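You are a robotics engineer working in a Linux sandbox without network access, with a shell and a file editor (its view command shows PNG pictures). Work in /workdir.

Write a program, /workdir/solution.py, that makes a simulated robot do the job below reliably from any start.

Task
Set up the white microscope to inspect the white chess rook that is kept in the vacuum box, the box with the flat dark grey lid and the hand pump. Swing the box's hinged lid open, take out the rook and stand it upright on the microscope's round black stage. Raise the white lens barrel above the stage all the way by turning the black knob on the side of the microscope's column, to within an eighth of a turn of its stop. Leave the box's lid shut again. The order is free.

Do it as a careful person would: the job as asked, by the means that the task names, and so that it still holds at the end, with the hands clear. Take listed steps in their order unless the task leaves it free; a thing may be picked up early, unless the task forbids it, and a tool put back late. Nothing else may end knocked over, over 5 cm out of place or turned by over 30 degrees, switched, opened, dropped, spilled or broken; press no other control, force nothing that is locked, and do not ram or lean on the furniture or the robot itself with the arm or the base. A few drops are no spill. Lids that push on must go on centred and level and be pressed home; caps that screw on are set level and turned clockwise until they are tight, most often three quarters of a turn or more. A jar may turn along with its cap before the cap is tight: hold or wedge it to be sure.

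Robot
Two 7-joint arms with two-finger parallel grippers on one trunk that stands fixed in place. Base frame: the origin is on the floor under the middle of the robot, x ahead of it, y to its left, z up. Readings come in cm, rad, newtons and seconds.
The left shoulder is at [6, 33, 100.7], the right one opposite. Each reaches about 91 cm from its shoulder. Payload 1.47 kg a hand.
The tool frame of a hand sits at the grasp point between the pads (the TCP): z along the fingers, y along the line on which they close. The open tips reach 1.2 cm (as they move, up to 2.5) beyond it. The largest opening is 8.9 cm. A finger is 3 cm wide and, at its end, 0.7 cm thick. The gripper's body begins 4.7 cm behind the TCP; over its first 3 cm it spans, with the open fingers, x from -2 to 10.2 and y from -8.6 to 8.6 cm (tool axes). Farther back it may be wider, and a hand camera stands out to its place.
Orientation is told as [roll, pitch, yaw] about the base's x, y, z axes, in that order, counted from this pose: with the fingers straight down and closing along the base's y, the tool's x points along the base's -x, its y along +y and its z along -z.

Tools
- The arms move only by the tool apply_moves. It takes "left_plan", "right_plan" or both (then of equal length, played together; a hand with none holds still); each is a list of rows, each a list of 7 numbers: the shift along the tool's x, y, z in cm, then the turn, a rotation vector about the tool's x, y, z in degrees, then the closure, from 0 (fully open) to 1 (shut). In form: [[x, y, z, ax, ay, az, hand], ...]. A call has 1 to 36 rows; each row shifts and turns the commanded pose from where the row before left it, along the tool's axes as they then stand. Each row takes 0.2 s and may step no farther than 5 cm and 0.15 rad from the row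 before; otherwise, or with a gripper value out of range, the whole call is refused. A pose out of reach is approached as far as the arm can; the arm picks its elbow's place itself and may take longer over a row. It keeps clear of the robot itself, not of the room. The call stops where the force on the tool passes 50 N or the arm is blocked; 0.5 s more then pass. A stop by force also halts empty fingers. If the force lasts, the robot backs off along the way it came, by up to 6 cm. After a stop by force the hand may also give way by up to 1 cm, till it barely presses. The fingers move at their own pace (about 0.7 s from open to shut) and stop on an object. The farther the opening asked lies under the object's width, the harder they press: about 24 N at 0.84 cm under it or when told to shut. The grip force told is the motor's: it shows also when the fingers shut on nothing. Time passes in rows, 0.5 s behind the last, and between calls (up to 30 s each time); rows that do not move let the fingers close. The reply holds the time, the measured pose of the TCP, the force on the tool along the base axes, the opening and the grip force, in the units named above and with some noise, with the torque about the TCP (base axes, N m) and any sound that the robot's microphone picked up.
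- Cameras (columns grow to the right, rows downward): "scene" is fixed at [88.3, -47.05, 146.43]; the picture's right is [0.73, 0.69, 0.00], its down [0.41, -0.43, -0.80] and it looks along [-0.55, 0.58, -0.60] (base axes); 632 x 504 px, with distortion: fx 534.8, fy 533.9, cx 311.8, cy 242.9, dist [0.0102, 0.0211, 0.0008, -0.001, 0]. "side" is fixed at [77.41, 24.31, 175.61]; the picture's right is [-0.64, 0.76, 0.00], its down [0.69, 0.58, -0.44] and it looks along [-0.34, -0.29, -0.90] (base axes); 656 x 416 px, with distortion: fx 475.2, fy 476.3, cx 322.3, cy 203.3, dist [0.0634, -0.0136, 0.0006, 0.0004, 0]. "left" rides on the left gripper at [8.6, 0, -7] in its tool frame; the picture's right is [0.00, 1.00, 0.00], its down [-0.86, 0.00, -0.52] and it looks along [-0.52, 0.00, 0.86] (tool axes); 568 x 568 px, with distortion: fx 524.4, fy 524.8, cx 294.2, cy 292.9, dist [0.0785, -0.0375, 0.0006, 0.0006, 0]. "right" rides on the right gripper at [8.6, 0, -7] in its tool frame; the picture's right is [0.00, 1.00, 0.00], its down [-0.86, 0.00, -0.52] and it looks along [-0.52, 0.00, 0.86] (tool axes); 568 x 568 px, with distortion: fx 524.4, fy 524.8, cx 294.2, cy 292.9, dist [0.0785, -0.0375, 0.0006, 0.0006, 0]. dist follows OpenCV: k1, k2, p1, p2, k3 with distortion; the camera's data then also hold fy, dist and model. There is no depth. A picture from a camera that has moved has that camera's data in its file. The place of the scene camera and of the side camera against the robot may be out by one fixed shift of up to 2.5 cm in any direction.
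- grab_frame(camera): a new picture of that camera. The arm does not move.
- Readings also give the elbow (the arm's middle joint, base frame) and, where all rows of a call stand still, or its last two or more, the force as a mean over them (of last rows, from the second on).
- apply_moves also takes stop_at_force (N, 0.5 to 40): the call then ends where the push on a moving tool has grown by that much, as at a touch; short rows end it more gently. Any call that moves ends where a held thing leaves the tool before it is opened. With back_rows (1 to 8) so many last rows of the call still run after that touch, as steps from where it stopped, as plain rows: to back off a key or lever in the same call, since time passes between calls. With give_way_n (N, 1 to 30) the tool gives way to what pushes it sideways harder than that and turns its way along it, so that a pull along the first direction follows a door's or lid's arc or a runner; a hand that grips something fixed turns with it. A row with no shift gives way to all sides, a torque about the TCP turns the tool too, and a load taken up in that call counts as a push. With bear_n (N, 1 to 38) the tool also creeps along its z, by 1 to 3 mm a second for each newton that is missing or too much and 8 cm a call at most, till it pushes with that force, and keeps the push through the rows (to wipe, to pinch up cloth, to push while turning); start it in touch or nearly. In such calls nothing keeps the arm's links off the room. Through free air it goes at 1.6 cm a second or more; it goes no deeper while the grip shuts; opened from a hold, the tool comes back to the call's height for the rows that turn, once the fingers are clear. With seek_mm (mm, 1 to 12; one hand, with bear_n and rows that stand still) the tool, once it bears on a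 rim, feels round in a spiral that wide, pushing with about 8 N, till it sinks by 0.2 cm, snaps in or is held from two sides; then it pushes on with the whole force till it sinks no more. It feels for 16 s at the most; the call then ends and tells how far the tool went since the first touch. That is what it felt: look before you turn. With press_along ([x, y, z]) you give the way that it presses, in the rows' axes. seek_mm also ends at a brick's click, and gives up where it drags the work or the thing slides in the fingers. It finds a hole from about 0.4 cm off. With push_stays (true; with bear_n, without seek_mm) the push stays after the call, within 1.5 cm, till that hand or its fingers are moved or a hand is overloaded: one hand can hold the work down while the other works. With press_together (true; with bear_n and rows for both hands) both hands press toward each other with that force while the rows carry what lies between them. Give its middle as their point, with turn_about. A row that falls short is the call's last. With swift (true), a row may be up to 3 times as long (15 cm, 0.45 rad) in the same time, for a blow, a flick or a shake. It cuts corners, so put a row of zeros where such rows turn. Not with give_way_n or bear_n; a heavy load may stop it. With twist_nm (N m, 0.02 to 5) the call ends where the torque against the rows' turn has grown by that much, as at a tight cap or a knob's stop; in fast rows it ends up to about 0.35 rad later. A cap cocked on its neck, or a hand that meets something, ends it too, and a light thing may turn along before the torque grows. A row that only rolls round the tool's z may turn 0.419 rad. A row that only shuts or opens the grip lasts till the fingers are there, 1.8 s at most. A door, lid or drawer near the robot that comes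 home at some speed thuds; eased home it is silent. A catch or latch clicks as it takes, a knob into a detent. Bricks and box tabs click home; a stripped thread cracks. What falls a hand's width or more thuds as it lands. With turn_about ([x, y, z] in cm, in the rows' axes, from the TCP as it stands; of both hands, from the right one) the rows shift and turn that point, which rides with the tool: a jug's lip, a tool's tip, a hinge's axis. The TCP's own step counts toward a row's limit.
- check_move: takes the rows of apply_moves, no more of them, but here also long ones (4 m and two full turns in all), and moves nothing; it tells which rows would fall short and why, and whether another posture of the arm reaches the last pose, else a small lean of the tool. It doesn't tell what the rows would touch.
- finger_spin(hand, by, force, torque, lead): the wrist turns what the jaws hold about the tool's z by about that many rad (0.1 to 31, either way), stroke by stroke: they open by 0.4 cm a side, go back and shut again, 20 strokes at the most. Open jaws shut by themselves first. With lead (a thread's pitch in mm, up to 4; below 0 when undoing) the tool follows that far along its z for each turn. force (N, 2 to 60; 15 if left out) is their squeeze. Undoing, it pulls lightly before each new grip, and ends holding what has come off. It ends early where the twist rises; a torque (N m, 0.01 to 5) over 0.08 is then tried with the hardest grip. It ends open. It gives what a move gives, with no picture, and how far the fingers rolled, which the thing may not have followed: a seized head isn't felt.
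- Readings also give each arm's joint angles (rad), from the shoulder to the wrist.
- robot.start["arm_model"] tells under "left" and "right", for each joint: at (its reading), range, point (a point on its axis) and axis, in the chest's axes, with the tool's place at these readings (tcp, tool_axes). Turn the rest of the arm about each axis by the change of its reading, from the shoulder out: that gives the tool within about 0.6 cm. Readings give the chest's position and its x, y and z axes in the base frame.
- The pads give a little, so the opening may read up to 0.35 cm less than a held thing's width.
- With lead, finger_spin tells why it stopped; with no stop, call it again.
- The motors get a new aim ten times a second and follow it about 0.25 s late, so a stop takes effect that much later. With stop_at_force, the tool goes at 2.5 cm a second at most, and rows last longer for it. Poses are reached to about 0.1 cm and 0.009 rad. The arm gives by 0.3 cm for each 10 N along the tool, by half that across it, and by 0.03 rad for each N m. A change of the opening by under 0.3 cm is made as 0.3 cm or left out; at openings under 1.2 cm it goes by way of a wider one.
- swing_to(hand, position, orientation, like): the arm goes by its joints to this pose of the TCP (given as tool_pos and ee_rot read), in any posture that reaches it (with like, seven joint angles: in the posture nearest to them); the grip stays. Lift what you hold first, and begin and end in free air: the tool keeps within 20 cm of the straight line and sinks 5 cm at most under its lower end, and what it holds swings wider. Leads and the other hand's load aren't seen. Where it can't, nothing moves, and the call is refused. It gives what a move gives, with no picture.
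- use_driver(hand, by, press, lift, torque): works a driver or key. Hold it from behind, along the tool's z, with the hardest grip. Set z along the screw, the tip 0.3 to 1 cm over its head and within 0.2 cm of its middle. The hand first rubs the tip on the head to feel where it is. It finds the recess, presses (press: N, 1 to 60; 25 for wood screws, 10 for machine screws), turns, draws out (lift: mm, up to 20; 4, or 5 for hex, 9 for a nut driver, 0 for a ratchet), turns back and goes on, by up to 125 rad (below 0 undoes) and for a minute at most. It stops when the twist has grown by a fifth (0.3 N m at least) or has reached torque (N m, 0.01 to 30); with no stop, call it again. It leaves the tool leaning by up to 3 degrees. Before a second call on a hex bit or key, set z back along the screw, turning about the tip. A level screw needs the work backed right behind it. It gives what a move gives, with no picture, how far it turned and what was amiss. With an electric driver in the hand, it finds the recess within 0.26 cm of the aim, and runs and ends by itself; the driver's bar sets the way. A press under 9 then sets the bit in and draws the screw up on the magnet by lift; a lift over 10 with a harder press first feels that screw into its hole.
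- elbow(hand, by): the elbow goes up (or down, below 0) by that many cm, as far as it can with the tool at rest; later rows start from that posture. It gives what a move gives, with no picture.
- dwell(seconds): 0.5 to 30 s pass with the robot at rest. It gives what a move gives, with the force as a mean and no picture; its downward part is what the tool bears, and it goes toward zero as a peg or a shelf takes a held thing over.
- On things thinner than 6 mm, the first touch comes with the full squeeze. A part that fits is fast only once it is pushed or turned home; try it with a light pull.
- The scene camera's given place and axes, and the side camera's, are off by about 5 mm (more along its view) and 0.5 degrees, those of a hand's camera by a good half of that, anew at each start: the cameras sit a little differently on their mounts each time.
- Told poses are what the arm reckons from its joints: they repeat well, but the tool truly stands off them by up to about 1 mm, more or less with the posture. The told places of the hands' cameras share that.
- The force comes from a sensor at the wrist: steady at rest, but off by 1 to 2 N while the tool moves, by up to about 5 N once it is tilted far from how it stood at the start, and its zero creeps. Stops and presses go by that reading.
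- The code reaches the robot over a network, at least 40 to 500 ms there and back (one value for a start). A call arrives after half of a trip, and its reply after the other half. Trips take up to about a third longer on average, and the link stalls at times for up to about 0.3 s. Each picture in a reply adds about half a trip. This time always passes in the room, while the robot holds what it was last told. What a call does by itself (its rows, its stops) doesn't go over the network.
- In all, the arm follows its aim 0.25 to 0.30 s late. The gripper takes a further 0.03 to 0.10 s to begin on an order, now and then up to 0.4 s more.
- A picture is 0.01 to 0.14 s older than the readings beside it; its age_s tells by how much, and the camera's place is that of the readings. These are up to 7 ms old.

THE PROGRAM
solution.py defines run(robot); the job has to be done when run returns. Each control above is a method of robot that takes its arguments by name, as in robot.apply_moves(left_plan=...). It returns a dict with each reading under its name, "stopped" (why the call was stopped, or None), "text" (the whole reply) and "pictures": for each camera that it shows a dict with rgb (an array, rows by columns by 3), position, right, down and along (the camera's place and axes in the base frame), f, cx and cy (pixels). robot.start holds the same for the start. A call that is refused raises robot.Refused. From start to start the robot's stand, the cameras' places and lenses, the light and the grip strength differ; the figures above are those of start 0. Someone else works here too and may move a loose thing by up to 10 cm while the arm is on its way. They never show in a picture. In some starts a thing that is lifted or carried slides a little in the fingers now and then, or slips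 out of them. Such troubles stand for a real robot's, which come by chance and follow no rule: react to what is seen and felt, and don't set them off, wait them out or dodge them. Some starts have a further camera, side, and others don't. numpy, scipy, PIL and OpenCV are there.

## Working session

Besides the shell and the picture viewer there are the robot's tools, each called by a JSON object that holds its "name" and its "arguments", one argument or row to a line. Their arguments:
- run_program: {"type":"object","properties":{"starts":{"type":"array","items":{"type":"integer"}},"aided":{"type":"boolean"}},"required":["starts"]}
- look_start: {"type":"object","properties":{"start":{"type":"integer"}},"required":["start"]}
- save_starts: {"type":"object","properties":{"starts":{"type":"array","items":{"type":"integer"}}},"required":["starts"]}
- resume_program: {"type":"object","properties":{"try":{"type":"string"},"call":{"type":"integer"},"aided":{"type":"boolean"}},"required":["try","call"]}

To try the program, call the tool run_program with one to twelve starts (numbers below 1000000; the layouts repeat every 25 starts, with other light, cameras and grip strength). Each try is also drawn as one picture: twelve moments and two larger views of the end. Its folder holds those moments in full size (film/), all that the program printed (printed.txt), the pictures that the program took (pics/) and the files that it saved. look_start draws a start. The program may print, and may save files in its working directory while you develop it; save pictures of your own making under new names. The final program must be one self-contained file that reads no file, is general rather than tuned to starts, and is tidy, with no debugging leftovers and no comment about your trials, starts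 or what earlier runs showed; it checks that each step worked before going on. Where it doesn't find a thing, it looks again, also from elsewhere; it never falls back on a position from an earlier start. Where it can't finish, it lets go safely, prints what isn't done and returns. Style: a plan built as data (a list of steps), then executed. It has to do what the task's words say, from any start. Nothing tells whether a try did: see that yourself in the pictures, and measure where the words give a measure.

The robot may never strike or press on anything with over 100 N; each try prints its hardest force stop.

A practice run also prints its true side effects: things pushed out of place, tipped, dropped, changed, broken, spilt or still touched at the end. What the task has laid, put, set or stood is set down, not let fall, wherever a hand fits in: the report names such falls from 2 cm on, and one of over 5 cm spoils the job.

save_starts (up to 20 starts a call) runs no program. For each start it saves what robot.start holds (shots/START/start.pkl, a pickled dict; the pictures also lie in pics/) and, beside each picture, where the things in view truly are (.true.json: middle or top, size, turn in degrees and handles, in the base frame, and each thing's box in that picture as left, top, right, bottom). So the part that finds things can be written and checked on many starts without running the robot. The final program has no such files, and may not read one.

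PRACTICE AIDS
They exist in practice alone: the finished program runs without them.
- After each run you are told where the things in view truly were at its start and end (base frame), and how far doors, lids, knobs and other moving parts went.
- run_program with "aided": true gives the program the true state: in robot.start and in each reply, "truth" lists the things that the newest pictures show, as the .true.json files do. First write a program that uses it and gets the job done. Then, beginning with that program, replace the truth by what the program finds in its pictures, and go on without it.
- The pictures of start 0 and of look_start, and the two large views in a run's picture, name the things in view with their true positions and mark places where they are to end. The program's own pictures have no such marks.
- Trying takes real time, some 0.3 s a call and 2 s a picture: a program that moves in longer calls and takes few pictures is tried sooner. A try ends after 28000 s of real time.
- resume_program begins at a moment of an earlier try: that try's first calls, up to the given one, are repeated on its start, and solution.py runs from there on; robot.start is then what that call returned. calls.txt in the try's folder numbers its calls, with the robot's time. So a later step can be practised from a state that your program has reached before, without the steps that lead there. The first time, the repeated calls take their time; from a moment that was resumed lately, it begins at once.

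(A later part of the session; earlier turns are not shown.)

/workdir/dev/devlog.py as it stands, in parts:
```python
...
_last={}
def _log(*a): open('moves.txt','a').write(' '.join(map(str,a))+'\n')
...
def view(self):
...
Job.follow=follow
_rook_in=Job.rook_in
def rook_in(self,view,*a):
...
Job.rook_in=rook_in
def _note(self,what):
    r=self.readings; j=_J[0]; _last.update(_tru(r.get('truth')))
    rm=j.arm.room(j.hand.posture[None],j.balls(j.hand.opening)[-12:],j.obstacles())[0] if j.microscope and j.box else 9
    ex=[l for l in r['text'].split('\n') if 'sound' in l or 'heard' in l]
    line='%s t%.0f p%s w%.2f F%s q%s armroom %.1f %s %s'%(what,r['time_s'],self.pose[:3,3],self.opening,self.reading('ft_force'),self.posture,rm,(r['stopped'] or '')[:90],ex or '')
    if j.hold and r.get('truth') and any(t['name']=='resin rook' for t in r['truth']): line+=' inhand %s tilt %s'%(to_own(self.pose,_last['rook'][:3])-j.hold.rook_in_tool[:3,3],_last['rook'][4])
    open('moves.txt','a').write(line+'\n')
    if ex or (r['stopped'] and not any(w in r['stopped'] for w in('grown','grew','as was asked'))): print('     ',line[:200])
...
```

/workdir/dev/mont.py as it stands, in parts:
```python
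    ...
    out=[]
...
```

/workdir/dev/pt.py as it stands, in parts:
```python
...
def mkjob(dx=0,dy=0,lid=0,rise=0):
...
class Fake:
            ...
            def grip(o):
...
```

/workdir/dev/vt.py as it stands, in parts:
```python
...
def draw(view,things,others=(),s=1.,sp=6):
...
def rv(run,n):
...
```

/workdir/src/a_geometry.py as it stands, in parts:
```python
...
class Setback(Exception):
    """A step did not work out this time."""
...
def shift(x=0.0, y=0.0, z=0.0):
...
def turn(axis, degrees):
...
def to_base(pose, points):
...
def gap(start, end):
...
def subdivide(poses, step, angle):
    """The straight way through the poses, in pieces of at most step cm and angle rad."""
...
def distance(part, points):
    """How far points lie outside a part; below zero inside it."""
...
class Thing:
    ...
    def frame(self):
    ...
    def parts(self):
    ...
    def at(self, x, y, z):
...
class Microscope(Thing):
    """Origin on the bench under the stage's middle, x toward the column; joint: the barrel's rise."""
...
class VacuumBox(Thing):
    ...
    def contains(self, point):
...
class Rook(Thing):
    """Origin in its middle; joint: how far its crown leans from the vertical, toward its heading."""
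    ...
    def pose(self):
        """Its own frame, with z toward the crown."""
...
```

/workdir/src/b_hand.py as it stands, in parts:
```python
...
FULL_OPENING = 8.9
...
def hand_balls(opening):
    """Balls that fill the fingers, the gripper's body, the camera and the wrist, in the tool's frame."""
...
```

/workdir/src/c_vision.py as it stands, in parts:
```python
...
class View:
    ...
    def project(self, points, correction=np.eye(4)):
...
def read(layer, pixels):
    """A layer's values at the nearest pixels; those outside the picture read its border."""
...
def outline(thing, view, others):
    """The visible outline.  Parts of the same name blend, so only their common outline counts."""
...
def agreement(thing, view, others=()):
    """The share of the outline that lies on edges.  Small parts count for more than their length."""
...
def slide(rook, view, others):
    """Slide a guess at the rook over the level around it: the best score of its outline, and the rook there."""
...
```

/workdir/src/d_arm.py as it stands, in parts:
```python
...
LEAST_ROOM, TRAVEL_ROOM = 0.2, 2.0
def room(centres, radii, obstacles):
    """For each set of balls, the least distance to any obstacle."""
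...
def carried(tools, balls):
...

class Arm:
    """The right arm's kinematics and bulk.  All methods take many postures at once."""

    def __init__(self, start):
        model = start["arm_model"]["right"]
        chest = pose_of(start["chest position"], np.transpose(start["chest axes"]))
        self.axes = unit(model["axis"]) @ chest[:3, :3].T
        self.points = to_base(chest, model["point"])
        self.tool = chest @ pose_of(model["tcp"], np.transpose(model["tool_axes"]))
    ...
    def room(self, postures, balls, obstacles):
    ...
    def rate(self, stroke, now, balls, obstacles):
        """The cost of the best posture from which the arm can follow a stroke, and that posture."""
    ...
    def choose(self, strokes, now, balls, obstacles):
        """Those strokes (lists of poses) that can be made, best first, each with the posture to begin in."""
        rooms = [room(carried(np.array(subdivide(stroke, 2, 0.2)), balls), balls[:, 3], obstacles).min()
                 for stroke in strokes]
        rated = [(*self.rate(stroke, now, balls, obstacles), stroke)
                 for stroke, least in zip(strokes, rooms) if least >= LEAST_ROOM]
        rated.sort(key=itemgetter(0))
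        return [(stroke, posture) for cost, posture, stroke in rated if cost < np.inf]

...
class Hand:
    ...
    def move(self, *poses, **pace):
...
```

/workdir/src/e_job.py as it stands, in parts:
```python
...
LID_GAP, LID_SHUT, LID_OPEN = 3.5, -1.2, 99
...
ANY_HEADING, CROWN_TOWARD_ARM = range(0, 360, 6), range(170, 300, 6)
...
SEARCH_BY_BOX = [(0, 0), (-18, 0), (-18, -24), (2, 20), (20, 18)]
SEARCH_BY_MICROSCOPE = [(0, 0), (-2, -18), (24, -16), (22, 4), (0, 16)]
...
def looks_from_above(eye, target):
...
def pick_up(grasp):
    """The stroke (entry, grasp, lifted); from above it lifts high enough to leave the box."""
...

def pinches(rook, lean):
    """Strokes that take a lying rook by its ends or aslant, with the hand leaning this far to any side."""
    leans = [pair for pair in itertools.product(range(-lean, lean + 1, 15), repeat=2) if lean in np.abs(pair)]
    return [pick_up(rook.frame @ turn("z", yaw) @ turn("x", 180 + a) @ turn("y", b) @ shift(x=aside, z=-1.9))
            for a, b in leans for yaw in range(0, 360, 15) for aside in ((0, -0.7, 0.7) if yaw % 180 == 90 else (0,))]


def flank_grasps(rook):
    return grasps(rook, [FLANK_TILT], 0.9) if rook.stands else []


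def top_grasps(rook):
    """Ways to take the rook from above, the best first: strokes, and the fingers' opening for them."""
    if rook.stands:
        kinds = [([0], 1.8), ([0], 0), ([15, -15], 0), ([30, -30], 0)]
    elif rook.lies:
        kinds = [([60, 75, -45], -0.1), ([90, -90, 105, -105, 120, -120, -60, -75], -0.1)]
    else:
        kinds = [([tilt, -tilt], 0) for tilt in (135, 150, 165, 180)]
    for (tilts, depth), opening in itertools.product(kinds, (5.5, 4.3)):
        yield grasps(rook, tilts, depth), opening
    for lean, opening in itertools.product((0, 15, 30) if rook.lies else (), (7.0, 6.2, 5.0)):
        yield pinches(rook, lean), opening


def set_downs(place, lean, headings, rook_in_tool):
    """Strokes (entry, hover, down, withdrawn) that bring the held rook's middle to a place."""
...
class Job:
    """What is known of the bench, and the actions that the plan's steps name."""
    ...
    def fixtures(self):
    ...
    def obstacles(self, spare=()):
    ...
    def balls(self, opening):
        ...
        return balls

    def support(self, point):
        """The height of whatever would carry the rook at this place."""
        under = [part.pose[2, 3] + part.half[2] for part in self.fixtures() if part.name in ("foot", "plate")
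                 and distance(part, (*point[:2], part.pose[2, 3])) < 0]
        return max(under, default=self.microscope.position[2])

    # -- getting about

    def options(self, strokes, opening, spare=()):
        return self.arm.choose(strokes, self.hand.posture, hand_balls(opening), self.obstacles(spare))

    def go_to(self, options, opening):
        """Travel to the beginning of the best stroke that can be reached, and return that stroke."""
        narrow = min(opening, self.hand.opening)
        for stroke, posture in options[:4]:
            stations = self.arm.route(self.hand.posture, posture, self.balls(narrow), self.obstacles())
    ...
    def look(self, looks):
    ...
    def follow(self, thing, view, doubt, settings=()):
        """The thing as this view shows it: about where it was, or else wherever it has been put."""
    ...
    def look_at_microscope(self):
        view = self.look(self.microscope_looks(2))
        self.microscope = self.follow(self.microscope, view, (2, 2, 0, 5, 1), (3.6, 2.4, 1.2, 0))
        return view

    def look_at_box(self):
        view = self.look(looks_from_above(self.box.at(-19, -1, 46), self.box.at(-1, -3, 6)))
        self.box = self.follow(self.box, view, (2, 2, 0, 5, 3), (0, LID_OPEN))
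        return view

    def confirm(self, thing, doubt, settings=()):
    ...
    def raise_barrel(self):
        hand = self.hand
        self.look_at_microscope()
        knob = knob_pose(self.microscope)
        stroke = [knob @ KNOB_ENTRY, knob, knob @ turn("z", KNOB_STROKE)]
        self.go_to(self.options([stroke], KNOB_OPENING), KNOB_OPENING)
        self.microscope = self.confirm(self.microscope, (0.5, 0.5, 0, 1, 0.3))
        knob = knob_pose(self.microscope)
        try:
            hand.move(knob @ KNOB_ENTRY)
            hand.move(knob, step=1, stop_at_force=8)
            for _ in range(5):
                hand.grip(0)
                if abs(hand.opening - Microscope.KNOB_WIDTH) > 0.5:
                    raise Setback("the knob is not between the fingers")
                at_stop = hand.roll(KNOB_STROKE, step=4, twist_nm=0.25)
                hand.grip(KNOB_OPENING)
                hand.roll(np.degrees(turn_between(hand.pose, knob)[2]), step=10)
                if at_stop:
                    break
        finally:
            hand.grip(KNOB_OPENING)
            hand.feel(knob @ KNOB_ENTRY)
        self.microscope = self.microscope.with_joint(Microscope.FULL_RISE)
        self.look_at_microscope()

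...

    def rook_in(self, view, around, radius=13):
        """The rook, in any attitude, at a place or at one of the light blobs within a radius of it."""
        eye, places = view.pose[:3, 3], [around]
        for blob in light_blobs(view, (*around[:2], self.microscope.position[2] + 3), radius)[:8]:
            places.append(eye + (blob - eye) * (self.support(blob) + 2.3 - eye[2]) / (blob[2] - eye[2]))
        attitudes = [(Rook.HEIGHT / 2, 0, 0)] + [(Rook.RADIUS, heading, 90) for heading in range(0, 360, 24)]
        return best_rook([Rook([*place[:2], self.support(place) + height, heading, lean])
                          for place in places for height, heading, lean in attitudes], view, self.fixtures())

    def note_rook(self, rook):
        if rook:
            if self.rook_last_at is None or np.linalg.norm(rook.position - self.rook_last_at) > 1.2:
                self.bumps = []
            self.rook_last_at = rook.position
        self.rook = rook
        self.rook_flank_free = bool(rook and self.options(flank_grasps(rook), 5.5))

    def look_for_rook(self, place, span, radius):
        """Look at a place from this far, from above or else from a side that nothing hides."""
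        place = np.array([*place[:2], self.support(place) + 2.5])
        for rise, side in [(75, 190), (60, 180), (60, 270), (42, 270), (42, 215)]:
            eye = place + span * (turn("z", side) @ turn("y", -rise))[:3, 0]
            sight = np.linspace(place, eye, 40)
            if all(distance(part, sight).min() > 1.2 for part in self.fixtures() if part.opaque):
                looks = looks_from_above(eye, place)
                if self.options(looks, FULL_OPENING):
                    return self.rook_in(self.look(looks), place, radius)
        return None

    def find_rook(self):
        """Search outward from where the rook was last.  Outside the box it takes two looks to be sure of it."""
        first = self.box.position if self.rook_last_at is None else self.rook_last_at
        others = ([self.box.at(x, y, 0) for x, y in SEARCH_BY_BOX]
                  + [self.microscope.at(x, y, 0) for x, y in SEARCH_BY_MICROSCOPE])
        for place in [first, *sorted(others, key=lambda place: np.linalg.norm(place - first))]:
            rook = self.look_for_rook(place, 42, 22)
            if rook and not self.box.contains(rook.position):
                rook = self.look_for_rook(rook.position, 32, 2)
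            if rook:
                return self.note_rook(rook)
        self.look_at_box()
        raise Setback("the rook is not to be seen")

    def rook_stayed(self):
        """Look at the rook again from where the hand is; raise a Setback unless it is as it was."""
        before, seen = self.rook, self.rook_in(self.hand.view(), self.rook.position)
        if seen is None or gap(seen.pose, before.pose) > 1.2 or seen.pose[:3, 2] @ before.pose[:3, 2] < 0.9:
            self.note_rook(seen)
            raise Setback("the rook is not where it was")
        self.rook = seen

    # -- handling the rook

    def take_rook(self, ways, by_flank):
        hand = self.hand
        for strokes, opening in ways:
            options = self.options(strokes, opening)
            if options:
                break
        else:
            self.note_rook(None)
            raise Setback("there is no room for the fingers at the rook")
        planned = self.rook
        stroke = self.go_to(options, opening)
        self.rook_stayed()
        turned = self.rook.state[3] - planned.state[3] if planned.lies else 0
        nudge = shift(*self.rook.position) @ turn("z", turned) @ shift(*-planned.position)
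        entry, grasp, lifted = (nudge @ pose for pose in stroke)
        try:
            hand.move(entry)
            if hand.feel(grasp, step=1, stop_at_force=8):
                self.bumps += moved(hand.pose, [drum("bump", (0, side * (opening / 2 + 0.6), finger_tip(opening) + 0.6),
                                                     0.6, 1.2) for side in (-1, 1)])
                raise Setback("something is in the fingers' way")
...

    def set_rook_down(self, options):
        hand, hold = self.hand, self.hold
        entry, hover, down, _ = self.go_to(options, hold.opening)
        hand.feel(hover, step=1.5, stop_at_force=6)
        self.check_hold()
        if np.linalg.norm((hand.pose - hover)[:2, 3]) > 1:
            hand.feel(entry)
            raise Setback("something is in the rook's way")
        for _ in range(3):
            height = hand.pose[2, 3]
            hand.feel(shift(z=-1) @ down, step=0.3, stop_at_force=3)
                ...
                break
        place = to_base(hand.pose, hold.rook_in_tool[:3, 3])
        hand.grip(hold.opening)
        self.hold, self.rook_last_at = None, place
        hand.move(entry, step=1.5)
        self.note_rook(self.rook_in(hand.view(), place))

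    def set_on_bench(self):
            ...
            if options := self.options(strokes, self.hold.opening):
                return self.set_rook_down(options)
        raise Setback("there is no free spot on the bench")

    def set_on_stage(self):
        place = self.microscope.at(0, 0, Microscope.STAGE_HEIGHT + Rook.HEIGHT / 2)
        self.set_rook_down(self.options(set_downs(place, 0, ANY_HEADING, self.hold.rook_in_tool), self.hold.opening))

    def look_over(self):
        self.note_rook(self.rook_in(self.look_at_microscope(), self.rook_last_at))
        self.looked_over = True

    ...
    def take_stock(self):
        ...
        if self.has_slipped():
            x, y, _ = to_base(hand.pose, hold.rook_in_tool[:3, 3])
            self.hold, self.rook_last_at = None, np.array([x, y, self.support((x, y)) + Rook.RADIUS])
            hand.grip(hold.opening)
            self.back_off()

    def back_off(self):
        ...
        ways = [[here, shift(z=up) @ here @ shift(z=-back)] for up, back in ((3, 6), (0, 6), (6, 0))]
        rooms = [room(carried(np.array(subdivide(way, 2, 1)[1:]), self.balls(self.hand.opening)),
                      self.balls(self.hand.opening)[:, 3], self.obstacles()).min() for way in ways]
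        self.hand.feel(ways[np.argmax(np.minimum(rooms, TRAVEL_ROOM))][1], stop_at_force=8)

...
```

{"name": "run_program", "arguments": {
  "starts": [25,26,27,28],
  "aided": true
}}

```text
start 25: the program ran to its end; ended at 343 s after 165 calls; force stops 0; side effects: none; picture: runs/020_start25/film.png
truly, at the start (base frame, cm): vacuum box lid middle [63.8, -17.5, 84.7], turned to -0.0 degrees (shut 0.0, open 100.0); resin rook middle [64.0, -17.5, 78.2], turned -90.0 degrees; microscope stage top [52.5, 30.0, 77.0], turned -90.0 degrees; microscope focus knob middle [63.0, 25.3, 89.0], turned to 300.0 degrees (shut 0.0, open 300.0)
truly, at the end (base frame, cm): vacuum box lid middle [63.8, -17.5, 84.7], turned to -0.0 degrees (shut 0.0, open 100.0); resin rook middle [52.6, 30.0, 79.6], turned 88.0 degrees; microscope stage top [52.5, 30.0, 77.0], turned -90.0 degrees; microscope focus knob middle [63.0, 25.3, 89.0], turned to 2.1 degrees (shut 0.0, open 300.0); microscope head middle [54.2, 30.0, 92.2], slid to 0.03 (shut 0.0, open 3.7); microscope middle [54.0, 30.0, 92.7], turned -90.0 degrees; microscope power switch middle [44.9, 22.8, 78.3], turned to -24.0 degrees (shut -24.0, open 24.0); microscope cord middle [70.4, 20.8, 74.9]; microscope plug middle [80.0, 22.0, 75.3], turned -90.0 degrees; insert press power switch middle [88.4, 2.2, 79.5], turned to -24.0 degrees (shut -24.0, open 24.0); white test lead middle [70.1, 37.4, 74.3]; insert press handle middle [95.3, 9.0, 95.7], slid to -0.0 (shut 0.0, open 6.2); green test lead middle [77.1, 37.4, 74.3]; vacuum box middle [64.0, -21.0, 80.5], turned -90.0 degrees; insert press middle [96.0, 9.0, 88.5], turned -90.0 degrees; white lead first plug middle [72.2, 49.8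, 74.6], turned 0.0 degrees
truly, parts that move: vacuum box lid turns from 0 (shut) to 100 (open) degrees: -0 at the start, -0 to 99.6 on the way, -0 at the end; microscope focus knob turns from 0 (shut) to 300 (open) degrees: 300 at the start, 2 to 300 on the way, 2.1 at the end; microscope head slides from 0 (shut) to 37 (open) mm: 36 at the start, 0.2 to 36 on the way, 0.3 at the end; microscope power switch turns from -24 (shut) to 24 (open) degrees: -24 at the start, -24 to -24 on the way, -24 at the end; insert press power switch turns from -24 (shut) to 24 (open) degrees: -24 at the start, -24 to -24 on the way, -24 at the end; insert press handle slides from 0 (shut) to 62 (open) mm: -0 at the start, -0 to -0 on the way, -0 at the end; white lead first plug latch tab turns from 0 (shut) to 7 (open) degrees: -0 at the start, -0 to -0 on the way, -0 at the end; white lead second plug latch tab turns from 0 (shut) to 7 (open) degrees: -0 at the start, -0 to -0 on the way, -0 at the end
scenario {'step': 'set the rook on the bench', 'frame': 'box', 'at': [-3, 3, 8], 'lean': 45, 'heading': 90}
Could not set the rook on the bench: the rook has left the fingers.
Done: the barrel is up, the rook stands on the stage and the lid is shut.

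start 26: the program ran to its end; ended at 279 s after 144 calls; force stops 0; side effects: none; picture: runs/020_start26/film.png
truly, at the start (base frame, cm): vacuum box lid middle [58.8, -27.5, 84.7], turned to -0.0 degrees (shut 0.0, open 100.0); resin rook middle [59.0, -27.5, 78.2], turned -90.0 degrees; microscope stage top [47.5, 20.0, 77.0], turned -90.0 degrees; microscope focus knob middle [58.0, 15.3, 89.0], turned to 300.0 degrees (shut 0.0, open 300.0); microscope head middle [49.2, 20.0, 88.6], slid to 3.6 (shut 0.0, open 3.7); microscope middle [49.0, 20.0, 92.7], turned -90.0 degrees; microscope power switch middle [39.9, 12.8, 78.3], turned to -24.0 degrees (shut -24.0, open 24.0)
truly, at the end (base frame, cm): vacuum box lid middle [58.8, -27.5, 84.7], turned to -0.0 degrees (shut 0.0, open 100.0); resin rook middle [47.6, 20.0, 79.6], turned -76.0 degrees; microscope stage top [47.5, 20.0, 77.0], turned -90.0 degrees; microscope focus knob middle [58.0, 15.3, 89.0], turned to 3.3 degrees (shut 0.0, open 300.0); microscope head middle [49.2, 20.0, 92.2], slid to 0.04 (shut 0.0, open 3.7); microscope middle [49.0, 20.0, 92.7], turned -90.0 degrees; microscope power switch middle [40.0, 12.8, 78.3], turned to -24.0 degrees (shut -24.0, open 24.0); microscope cord middle [65.4, 10.8, 74.9]; microscope plug middle [75.0, 12.0, 75.3], turned -90.0 degrees; insert press power switch middle [83.4, -7.8, 79.5], turned to -24.0 degrees (shut -24.0, open 24.0); white test lead middle [65.1, 27.4, 74.3]; insert press handle middle [90.3, -1.0, 95.7], slid to -0.0 (shut 0.0, open 6.2); green test lead middle [72.1, 27.4, 74.3]; vacuum box middle [59.0, -31.0, 80.5], turned -90.0 degrees; insert press middle [91.0, -1.0, 88.5], turned -90.0 degrees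; white lead first plug middle [67.2, 39.8, 74.6], turned 0.0 degrees
truly, parts that move: vacuum box lid turns from 0 (shut) to 100 (open) degrees: -0 at the start, -0 to 99.5 on the way, -0 at the end; microscope focus knob turns from 0 (shut) to 300 (open) degrees: 300 at the start, 3.3 to 300 on the way, 3.3 at the end; microscope head slides from 0 (shut) to 37 (open) mm: 36 at the start, 0.4 to 36 on the way, 0.4 at the end; microscope power switch turns from -24 (shut) to 24 (open) degrees: -24 at the start, -24 to -24 on the way, -24 at the end; insert press power switch turns from -24 (shut) to 24 (open) degrees: -24 at the start, -24 to -24 on the way, -24 at the end; insert press handle slides from 0 (shut) to 62 (open) mm: -0 at the start, -0 to -0 on the way, -0 at the end; white lead first plug latch tab turns from 0 (shut) to 7 (open) degrees: -0 at the start, -0 to -0 on the way, -0 at the end; white lead second plug latch tab turns from 0 (shut) to 7 (open) degrees: -0 at the start, -0 to -0 on the way, -0 at the end
scenario {'step': 'set the rook on the bench', 'frame': 'box', 'at': [-7, -6, 9], 'lean': 35, 'heading': 20}
Could not set the rook on the bench: the rook has left the fingers.
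Done: the barrel is up, the rook stands on the stage and the lid is shut.

start 27: the program ran to its end; ended at 375 s after 171 calls; force stops 0; side effects: none; picture: runs/020_start27/film.png
truly, at the start (base frame, cm): vacuum box lid middle [58.8, -27.5, 84.7], turned to -0.0 degrees (shut 0.0, open 100.0); resin rook middle [59.0, -27.5, 78.2], turned -90.0 degrees; microscope stage top [47.5, 20.0, 77.0], turned -90.0 degrees; microscope focus knob middle [58.0, 15.3, 89.0], turned to 300.0 degrees (shut 0.0, open 300.0); microscope head middle [49.2, 20.0, 88.6], slid to 3.6 (shut 0.0, open 3.7); microscope middle [49.0, 20.0, 92.7], turned -90.0 degrees
truly, at the end (base frame, cm): vacuum box lid middle [58.8, -27.5, 84.7], turned to -0.0 degrees (shut 0.0, open 100.0); resin rook middle [47.5, 20.3, 79.6], turned -23.0 degrees; microscope stage top [47.5, 20.0, 77.0], turned -90.0 degrees; microscope focus knob middle [58.0, 15.3, 89.0], turned to 2.9 degrees (shut 0.0, open 300.0); microscope head middle [49.2, 20.0, 92.2], slid to 0.03 (shut 0.0, open 3.7); microscope middle [49.0, 20.0, 92.7], turned -90.0 degrees; microscope power switch middle [39.9, 12.8, 78.3], turned to -24.0 degrees (shut -24.0, open 24.0); white test lead middle [65.1, 27.4, 74.3]; microscope cord middle [65.4, 10.8, 74.9]; white lead second plug middle [63.2, 42.3, 74.6], turned 0.0 degrees; white lead first plug middle [67.2, 39.8, 74.6], turned 0.0 degrees; green test lead middle [72.1, 27.4, 74.3]; green lead second plug middle [70.2, 42.3, 74.6], turned 0.0 degrees; microscope plug middle [75.0, 12.0, 75.3], turned -90.0 degrees; green lead first plug middle [74.2, 39.8, 74.6], turned 0.0 degrees
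truly, parts that move: vacuum box lid turns from 0 (shut) to 100 (open) degrees: -0 at the start, -0 to 99 on the way, -0 at the end; microscope focus knob turns from 0 (shut) to 300 (open) degrees: 300 at the start, 2.5 to 300 on the way, 2.9 at the end; microscope head slides from 0 (shut) to 37 (open) mm: 36 at the start, 0.3 to 36 on the way, 0.3 at the end; microscope power switch turns from -24 (shut) to 24 (open) degrees: -24 at the start, -24 to -24 on the way, -24 at the end; insert press power switch turns from -24 (shut) to 24 (open) degrees: -24 at the start, -24 to -24 on the way, -24 at the end; insert press handle slides from 0 (shut) to 62 (open) mm: -0 at the start, -0 to -0 on the way, -0 at the end; white lead first plug latch tab turns from 0 (shut) to 7 (open) degrees: -0 at the start, -0 to -0 on the way, -0 at the end; white lead second plug latch tab turns from 0 (shut) to 7 (open) degrees: -0 at the start, -0 to -0 on the way, -0 at the end
scenario {'step': 'stand the rook on the stage', 'frame': 'mic', 'at': [0, -1, 7.8], 'lean': 0, 'roll': 40}
Could not stand the rook on the stage: there is no clear way for the arm.
Could not take the rook from above: the rook is not where it was.
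Could not take the rook from above: the rook is not where it was.
Could not take the rook from above: there is no room for the fingers at the rook.
Could not take the rook from above: the rook is not where it was.
Giving up: cannot look the result over.
Not done: the result is unchecked

start 28: the program ran to its end; ended at 357 s after 123 calls; force stops 0; side effects: rook white tipped; rook white was dropped, not set down; resin rook was let fall 8 cm into its place; picture: runs/020_start28/film.png
truly, at the start (base frame, cm): vacuum box lid middle [63.8, -17.5, 84.7], turned to -0.0 degrees (shut 0.0, open 100.0); resin rook middle [64.0, -17.5, 78.2], turned -90.0 degrees; microscope stage top [52.5, 30.0, 77.0], turned -90.0 degrees; microscope focus knob middle [63.0, 25.3, 89.0], turned to 300.0 degrees (shut 0.0, open 300.0); microscope head middle [54.2, 30.0, 88.6], slid to 3.6 (shut 0.0, open 3.7)
truly, at the end (base frame, cm): vacuum box lid middle [63.8, -17.5, 84.7], turned to -0.0 degrees (shut 0.0, open 100.0); resin rook middle [59.0, -7.7, 77.2], turned 90.0 degrees; microscope stage top [52.5, 30.0, 77.0], turned -90.0 degrees; microscope focus knob middle [63.0, 25.3, 89.0], turned to 1.8 degrees (shut 0.0, open 300.0); vacuum box vent button middle [55.5, -33.7, 79.4], slid to -0.0 (shut 0.0, open 0.3); vacuum pump handle middle [71.0, -34.0, 90.0], slid to -0.0 (shut 0.0, open 7.0); vacuum box middle [64.0, -21.0, 80.5], turned -90.0 degrees; microscope head middle [54.2, 30.0, 92.2], slid to 0.02 (shut 0.0, open 3.7)
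truly, parts that move: vacuum box lid turns from 0 (shut) to 100 (open) degrees: -0 at the start, -0 to 98.9 on the way, -0 at the end; microscope focus knob turns from 0 (shut) to 300 (open) degrees: 300 at the start, 1.8 to 300 on the way, 1.8 at the end; microscope head slides from 0 (shut) to 37 (open) mm: 36 at the start, 0.2 to 36 on the way, 0.2 at the end; microscope power switch turns from -24 (shut) to 24 (open) degrees: -24 at the start, -24 to -24 on the way, -24 at the end; insert press power switch turns from -24 (shut) to 24 (open) degrees: -24 at the start, -24 to -24 on the way, -24 at the end; insert press handle slides from 0 (shut) to 62 (open) mm: -0 at the start, -0 to -0 on the way, -0 at the end; white lead first plug latch tab turns from 0 (shut) to 7 (open) degrees: -0 at the start, -0 to -0 on the way, -0 at the end; white lead second plug latch tab turns from 0 (shut) to 7 (open) degrees: -0 at the start, -0 to -0 on the way, -0 at the end
scenario {'step': 'set the rook on the bench', 'frame': 'box', 'at': [-2, 8.5, 11], 'lean': 40, 'heading': 180}
Could not set the rook on the bench: the rook has left the fingers.
Could not take the rook from above: there is no room for the fingers at the rook.
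Could not take the rook from above: there is no room for the fingers at the rook.
Could not take the rook from above: there is no room for the fingers at the rook.
Could not take the rook from above: there is no room for the fingers at the rook.
Could not take the rook from above: there is no room for the fingers at the rook.
Could not take the rook from above: there is no room for the fingers at the rook.
Could not take the rook from above: there is no room for the fingers at the rook.
Could not take the rook from above: there is no room for the fingers at the rook.
Could not take the rook from above: there is no room for the fingers at the rook.
Giving up: cannot find the rook.
Not done: the rook is not on the stage
```

```bash
cd /workdir; sed -n '/SCENARIO/,$p' runs/020_start27/moves.txt | grep -E '>>|rook' | cut -c1-150 | head -42; sed -n '/SCENARIO/,$p' runs/020_start28/moves.txt | grep -E '>>|rook' | cut -c1-150 | head -4; python dev/summ.py 020_start25 020_start26
```

```text
>> SCENARIO
>> stand the rook on the stage
   v16 rook [47.45 20.29 79.55  0.    0.  ] score 0.74 0.74 true [ 47.5  20.3  79.6 -23.    0. ]
>> shut the lid
>> look the result over
   v20 rook [ 47.17  21.33  78.5  105.87  90.  ] score 0.81 0.78 true [ 47.5  20.3  79.6 -23.    0. ]
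>> take the rook from above
   v21 rook [47.44 20.27 79.55  0.    0.  ] score 0.68 0.80 true [ 47.5  20.3  79.6 -23.    0. ]
>> look the result over
   v22 rook [ 47.17  21.34  78.5  107.09  90.  ] score 0.83 0.79 true [ 47.5  20.3  79.6 -23.    0. ]
>> take the rook from above
   v23 rook [47.44 20.28 79.55  0.    0.  ] score 0.67 0.80 true [ 47.5  20.3  79.6 -23.    0. ]
>> look the result over
   v24 rook [ 47.16  21.34  78.5  105.66  90.  ] score 0.81 0.76 true [ 47.5  20.3  79.6 -23.    0. ]
>> take the rook from above
>> find the rook
   v25 rook [47.58 20.34 79.55  0.    0.  ] score 0.92 0.80 true [ 47.5  20.3  79.6 -23.    0. ]
   v26 rook [47.63 20.34 79.55  0.    0.  ] score 0.90 0.76 true [ 47.5  20.3  79.6 -23.    0. ]
>> look the result over
   v27 rook [ 47.17  21.36  78.5  106.32  90.  ] score 0.82 0.79 true [ 47.5  20.3  79.6 -23.    0. ]
>> take the rook from above
   v28 rook [47.44 20.28 79.55  0.    0.  ] score 0.69 0.82 true [ 47.5  20.3  79.6 -23.    0. ]
>> SCENARIO
>> find the rook
   v14 rook [ 59.    -7.71  77.14 179.74  90.  ] score 0.98 0.86 true [59.  -7.7 77.2 90.  90. ]
>> take the rook from above
020_start25 mic 0.93 [0.0, 0.0, 0.0, 0.1, 0.0] box 0.77 [0.1, 0.1, 0.0, 0.2, 1.6] inhand [10.0, 1.8, 5.9, 98.0] cpu 66
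    rook .99/.84 .93/.86 .95/.85L .95/.84L .91/.82L .98/.93L .89/.90 .88/.90 .72/.75 .72/.73
020_start26 mic 0.94 [0.0, 0.1, 0.0, 0.2, 0.0] box 0.83 [0.2, 0.2, 0.0, 0.1, 1.3] inhand [8.5, 2.1, 8.2, 91.0] cpu 52
    rook .00/.85 .93/.90 .99/.92L .99/.91L .93/.93 .90/.92 .76/.80 .72/.74
```

```bash
cd /workdir; cat > /tmp/a.py <<'E'
exec(open('dev/vt.py').read())
ims=[]
for run,n,states in [('020_start27',20,([47.17,21.33,78.5,105.87,90],[47.45,20.29,79.55,0,0])),('020_start27',21,([47.45,20.29,79.55,0,0],)),('020_start27',16,([47.45,20.29,79.55,0,0],))]:
  r,v=rv(run,n); oth=Microscope(r['known']['microscope']).parts()
  for s in states:
    k=Rook(s); p,d=v.project(k.position); h=int(v.focus[0]*6/d); S=300/h
    im=draw(v,[k],oth,s=S); ims.append(cv2.getRectSubPix(im,(600,600),tuple(map(float,p*S))))
cv2.imwrite('view/a.png',np.vstack([np.hstack(ims[i:i+2]) for i in range(0,len(ims),2)]))
E
python /tmp/a.py
```

```text
(no output)
```

View /workdir/view/a.png

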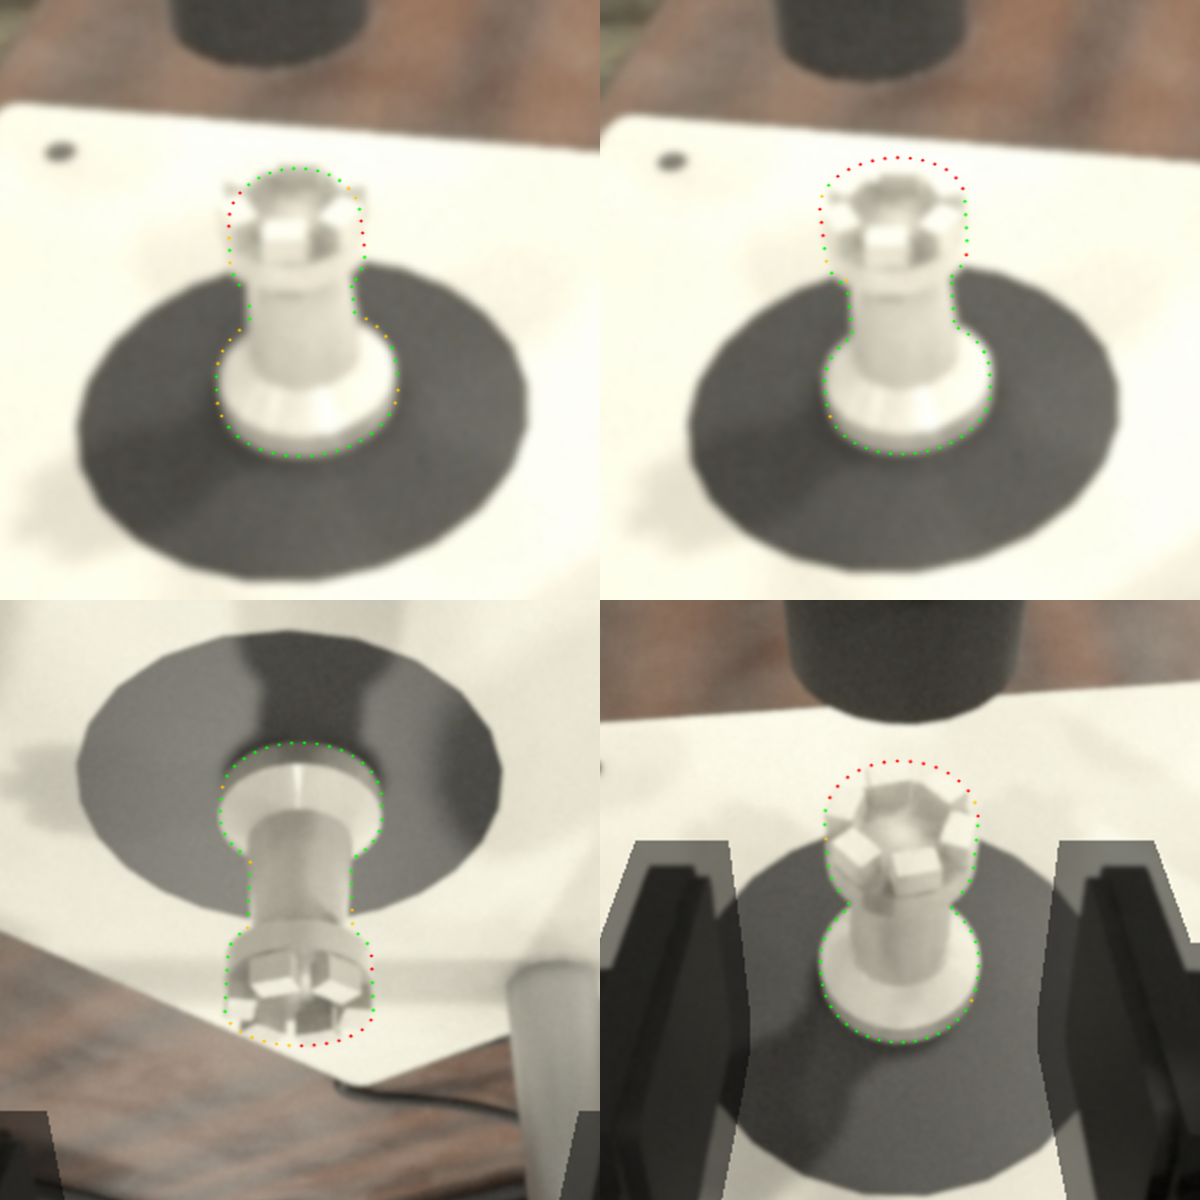

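```bash
cd /workdir; python - <<'E'
p='src/d_arm.py'; s=open(p).read()
old=s[s.index("        rooms = [room(carried(np.array(subdivide(stroke, 2, 0.2))"):s.index("        rated.sort(")]
s=s.replace(old,'''        for detail in list, lambda stroke: subdivide(stroke, 2, 0.2):
            strokes = [stroke for stroke in strokes if hand_room(detail(stroke), balls, obstacles) >= LEAST_ROOM]
        rated = [(*self.rate(stroke, now, balls, obstacles), stroke) for stroke in strokes]
''')
s=s.replace('''class Arm:''','''def hand_room(tools, balls, obstacles):
    return room(carried(np.array(tools), balls), balls[:, 3], obstacles).min()


class Arm:''',1)
open(p,'w').write(s)
E
cat > /tmp/cov.py <<'E'
exec(open('dev/pt.py').read())
j=mkjob(0,-5,99,3.6)
def best(poses,opening,obs):
    b=hand_balls(opening); r=room(carried(np.array(poses),b),b[:,3],obs); return r.max(),r.argmax()
for x in (3,4,5,5.5,6,6.5,7):
    k=Rook([*j.box.at(-x,9.75,3.15),0,90]); j.rook=k; obs=[p for p in j.obstacles() if p.name in('wall','plate','rook')]; out=[]
    for a in (10,15,20,25):
      c=[]
      for op in (6.2,6.6,7.):
        P=[(b,s,z,sa) for b in (0,10,-10,20,-20) for s in (0,.7,-.7) for z in (1.9,2.2,2.5) for sa in (1,-1)]
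        r,i=best([k.frame@turn('z',90)@turn('x',180+sa*a)@turn('y',b)@shift(x=s,z=-z) for b,s,z,sa in P],op,obs); c.append((round(r,2),op,P[i][:3]))
      out.append((a,*max(c)))
    print(x,[(o[0],float(o[1]),*o[2:]) for o in out])
E
python /tmp/cov.py
```

```text
3 [(10, 0.7, 7.0, (10, -0.7, 2.2)), (15, 0.63, 7.0, (10, -0.7, 2.5)), (20, 0.51, 7.0, (10, -0.7, 2.5)), (25, 0.18, 7.0, (10, -0.7, 2.5))]
4 [(10, 0.7, 7.0, (10, -0.7, 2.2)), (15, 0.63, 7.0, (10, -0.7, 2.5)), (20, 0.51, 7.0, (10, -0.7, 2.5)), (25, 0.18, 7.0, (10, -0.7, 2.5))]
5 [(10, 0.37, 6.6, (10, -0.7, 2.5)), (15, 0.63, 7.0, (10, -0.7, 2.5)), (20, 0.51, 7.0, (10, -0.7, 2.5)), (25, 0.18, 7.0, (10, -0.7, 2.5))]
5.5 [(10, 0.11, 6.2, (0, -0.7, 2.5)), (15, 0.56, 7.0, (10, -0.7, 2.5)), (20, 0.51, 7.0, (10, -0.7, 2.5)), (25, 0.18, 7.0, (10, -0.7, 2.5))]
6 [(10, -0.25, 6.2, (0, -0.7, 2.5)), (15, 0.2, 6.2, (10, -0.7, 2.5)), (20, 0.51, 7.0, (10, -0.7, 2.5)), (25, 0.18, 7.0, (10, -0.7, 2.5))]
6.5 [(10, -0.67, 6.6, (0, 0, 2.5)), (15, -0.05, 6.6, (0, -0.7, 2.5)), (20, 0.45, 6.6, (10, -0.7, 2.5)), (25, 0.18, 7.0, (10, -0.7, 2.5))]
7 [(10, -0.87, 6.2, (0, 0, 2.5)), (15, -0.32, 6.2, (0, -0.7, 2.5)), (20, 0.12, 6.6, (10, 0, 2.5)), (25, 0.18, 7.0, (10, -0.7, 2.5))]
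```

```bash
cd /workdir; cat > /tmp/cov.py <<'E'
exec(open('dev/pt.py').read())
j=mkjob(0,-5,99,3.6)
def ok(poses,obs,ops):
    P=np.array(poses)
    for op in ops:
        b=hand_balls(op); r=room(carried(P,b),b[:,3],obs)
        for i in np.flatnonzero(r>=LEAST_ROOM)[:10]:
            if hand_room(subdivide(pick_up(P[i]),2,.2),b,obs)>=LEAST_ROOM: return True
    return False
def sample(wall):
    while 1:
        h=rng.uniform(0,360); x,y=rng.uniform(-10,10,2)
        if wall: h=rng.choice([0,180]); y=9.75*rng.choice([-1,1]); 
        ex=2.6*abs(np.cos(np.radians(h)))+1.55*abs(np.sin(np.radians(h))); ey=2.6*abs(np.sin(np.radians(h)))+1.55*abs(np.cos(np.radians(h)))
        if abs(x)+ex<11.35 and abs(y)+ey<11.35: return Rook([*j.box.at(x,y,3.15),h,90]),x,y,h
def V(leans,asides,back,yaws=range(0,360,15)):
    return np.array([turn('z',yaw)@turn('x',180+a)@turn('y',b)@shift(x=s,z=-back(yaw)) for yaw in yaws for a in leans for b in leans for s in asides(yaw)])
end=lambda y:y%180==90
Vs={'old':V((0,15,-15,30,-30),lambda y:(0,.7,-.7) if end(y) else (0,),lambda y:1.9),
 '10/20':V((0,10,-10,20,-20),lambda y:(0,.7,-.7) if end(y) else (0,),lambda y:2.3 if end(y) else 1.9),
 '10/20 all2.1':V((0,10,-10,20,-20),lambda y:(0,.7,-.7) if end(y) else (0,),lambda y:2.1),
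 '0/20 2.2':V((0,18,-18),lambda y:(0,.7,-.7),lambda y:2.2)}
for wall in (0,1):
    rng=np.random.default_rng(2); res=[]
    for _ in range(40):
        k,x,y,h=sample(wall); j.rook=k; obs=[p for p in j.obstacles() if p.name in('wall','plate','rook')]
        res.append([ok(k.frame@v,obs,(7.,6.4,5.)) for v in Vs.values()])
    print(wall,dict(zip(Vs,np.mean(res,0))))
E
time python /tmp/cov.py
```

```text
0 {'old': np.float64(0.95), '10/20': np.float64(0.95), '10/20 all2.1': np.float64(0.975), '0/20 2.2': np.float64(0.975)}
1 {'old': np.float64(0.175), '10/20': np.float64(0.9), '10/20 all2.1': np.float64(0.6), '0/20 2.2': np.float64(0.75)}
real	0m16.642s
user	0m14.173s
sys	0m2.623s
```

```bash
cd /workdir; python - <<'E'
p='src/e_job.py'; s=open(p).read()
old=s[s.index("def pinches"):s.index("def flank_grasps")]
s=s.replace(old,'''def pinches(rook, lean):
    """Strokes that take the rook any way it fits, also by its ends or aslant, with the hand leaning this far."""
    leans = [pair for pair in itertools.product(range(-lean, lean + 1, 10), repeat=2) if lean in np.abs(pair)]
    return [pick_up(rook.frame @ turn("z", yaw) @ turn("x", 180 + a) @ turn("y", b)
                    @ shift(x=aside, z=-2.3 if yaw % 180 == 90 else -1.9))
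            for a, b in leans for yaw in range(0, 360, 15) for aside in ((0,) if yaw % 90 else (0, -0.7, 0.7))]


''')
s=s.replace("itertools.product((0, 15, 30) if rook.lies else (), (7.0, 6.2, 5.0))","itertools.product((0, 10, 20), (7.0, 6.4, 5.0))")

old=s[s.index("    def look_for_rook"):s.index("    # -- handling the rook")]
s=s.replace(old,'''    def look_for_rook(self, place, span, radius):
        """Look at a place from this far, as steeply as nothing hides it.

        Not from 45 degrees up: seen from there, a rook that stands and one that lies can have the same outline.
        """
        place = np.array([*place[:2], self.support(place) + 2.5])
        for rise, side in [(75, 190), (60, 180), (60, 270), (32, 270), (32, 215)]:
            eye = place + span * (turn("z", side) @ turn("y", -rise))[:3, 0]
            sight = np.linspace(place, eye, 40)
            if all(distance(part, sight).min() > 1.2 for part in self.fixtures() if part.opaque):
                looks = looks_from_above(eye, place)
                if self.options(looks, FULL_OPENING):
                    return self.rook_in(self.look(looks), place, radius)
        return None

    def find_rook(self):
        """Search outward from where the rook was last.  Outside the box it takes two looks to be sure of it."""
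        first = self.box.position if self.rook_last_at is None else self.rook_last_at
        others = ([self.box.at(x, y, 0) for x, y in SEARCH_BY_BOX]
                  + [self.microscope.at(x, y, 0) for x, y in SEARCH_BY_MICROSCOPE])
        for place in [first, *sorted(others, key=lambda place: np.linalg.norm(place - first))]:
            rook = self.look_for_rook(place, 42, 22)
            if rook and not self.box.contains(rook.position):
                rook = self.look_for_rook(rook.position, 32, 2)
            if rook:
                return self.note_rook(rook)
        self.note_rook(None)
        self.look_at_box()
        raise Setback("the rook is not to be seen")

    def confirm_rook(self, expected):
        """Look from where the hand is; the rook must be about as expected."""
        seen = best_rook([expected], self.hand.view(), self.fixtures())
        if seen is None or gap(seen.pose, expected.pose) > 1.2 or seen.pose[:3, 2] @ expected.pose[:3, 2] < 0.9:
            self.note_rook(None)
            raise Setback("the rook is not where it should be")
        return seen

''')
s=s.replace("        self.rook_stayed()\n","        self.rook = self.confirm_rook(planned)\n")
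s=s.replace("def rook_in(self, view, around, radius=13):","def rook_in(self, view, around, radius):")
s=s.replace('''        place = to_base(hand.pose, hold.rook_in_tool[:3, 3])
        hand.grip(hold.opening)
        self.hold, self.rook_last_at = None, place
        hand.move(entry, step=1.5)
        self.note_rook(self.rook_in(hand.view(), place))
''','''        place, axis = (hand.pose @ hold.rook_in_tool)[:3, [3, 2]].T
        hand.grip(hold.opening)
        self.hold, self.rook_last_at = None, place
        hand.move(entry, step=1.5)
        self.note_rook(self.confirm_rook(self.resting(place, np.degrees(np.arctan2(axis[1], axis[0])), lean)))
''')
s=s.replace("def set_rook_down(self, options):","def set_rook_down(self, options, lean):")
s=s.replace("return self.set_rook_down(options)","return self.set_rook_down(options, lean)")
s=s.replace("        self.set_rook_down(self.options(set_downs(place, 0, ANY_HEADING, self.hold.rook_in_tool), self.hold.opening))",
"        strokes = set_downs(place, 0, ANY_HEADING, self.hold.rook_in_tool)\n        self.set_rook_down(self.options(strokes, self.hold.opening), 0)")
old=s[s.index("        attitudes = [(Rook.HEIGHT / 2, 0, 0)]"):s.index("    def note_rook")]
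s=s.replace(old,'''        attitudes = [(0, 0)] + [(heading, 90) for heading in range(0, 360, 24)]
        return best_rook([self.resting(place, *attitude) for place in places for attitude in attitudes],
                         view, self.fixtures())

''')
s=s.replace('''    # -- getting about
''','''    def resting(self, place, heading, lean):
        """The rook as it would rest at this place."""
        return Rook([*place[:2], self.support(place) + (Rook.RADIUS if lean == 90 else Rook.HEIGHT / 2), heading, lean])

    # -- getting about
''')
s=s.replace('''        self.note_rook(self.rook_in(self.look_at_microscope(), self.rook_last_at))
        self.looked_over = True''','''        self.find_rook()
        self.look_at_microscope()
        self.looked_over = True''')
s=s.replace('''            x, y, _ = to_base(hand.pose, hold.rook_in_tool[:3, 3])
            self.hold, self.rook_last_at = None, np.array([x, y, self.support((x, y)) + Rook.RADIUS])
''','''            place = to_base(hand.pose, hold.rook_in_tool[:3, 3])
            self.hold, self.rook_last_at = None, self.resting(place, 0, 90).position
''')
s=s.replace('''        rooms = [room(carried(np.array(subdivide(way, 2, 1)[1:]), self.balls(self.hand.opening)),
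                      self.balls(self.hand.opening)[:, 3], self.obstacles()).min() for way in ways]
''','''        rooms = [hand_room(subdivide(way, 2, 1)[1:], self.balls(self.hand.opening), self.obstacles()) for way in ways]
''')
s=s.replace('''        self.look_at_microscope()
        knob''','''        self.look_at_microscope()
        knob''')
s=s.replace('''        self.microscope = self.follow(self.microscope, view, (2, 2, 0, 5, 1), (3.6, 2.4, 1.2, 0))
        return view
''','''        self.microscope = self.follow(self.microscope, view, (2, 2, 0, 5, 1), (3.6, 2.4, 1.2, 0))
''').replace('''        self.box = self.follow(self.box, view, (2, 2, 0, 5, 3), (0, LID_OPEN))
        return view
''','''        self.box = self.follow(self.box, view, (2, 2, 0, 5, 3), (0, LID_OPEN))
''')
open(p,'w').write(s)
p='dev/devlog.py'; s=open(p).read()
old=s[s.index("_rook_in=Job.rook_in"):s.index("def _note(")]
s=s.replace(old,'''_best_rook=best_rook
def best_rook(guesses,view,others):
    f=_best_rook(guesses,view,others)
    _log('   v%02d'%_n[0],'rook',f and '%s score %.2f %.2f'%(f.state,slide(f,view,others)[0],agreement(f,view,others)),'true',_last.get('rook','')); return f
''')
open(p,'w').write(s)
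E
cat > /tmp/b.py <<'E'
exec(open('dev/pt.py').read())
j=mkjob(0,0,0,3.6)
# which look serves the stage and the foot?
for off in [(0,0),(2,0),(-2,0),(0,2),(0,-2),(5,0),(5,5),(5,-5),(0,7),(-7,0),(8,-6),(8,6)]:
    place=j.microscope.at(*off,5.5); res=[]
    for span in (42,32):
      for rise, side in [(75, 190), (60, 180), (60, 270), (32, 270), (32, 215)]:
        eye = place + span * (turn("z", side) @ turn("y", -rise))[:3, 0]
        if all(distance(part, np.linspace(place, eye, 40)).min() > 1.2 for part in j.fixtures() if part.opaque) and j.options(looks_from_above(eye, place), FULL_OPENING): res.append((rise,side)); break
      else: res.append(None)
    print(off,res)
E
python /tmp/b.py
```

```text
(0, 0) [(60, 180), (60, 180)]
(2, 0) [(60, 270), (60, 270)]
(-2, 0) [(75, 190), (75, 190)]
(0, 2) [(60, 180), (60, 180)]
(0, -2) [(60, 180), (60, 180)]
(5, 0) [(60, 270), (60, 270)]
(5, 5) [(75, 190), (75, 190)]
(5, -5) [(75, 190), (75, 190)]
(0, 7) [(60, 180), (75, 190)]
(-7, 0) [(75, 190), (75, 190)]
(8, -6) [(75, 190), (75, 190)]
(8, 6) [(75, 190), (75, 190)]
```

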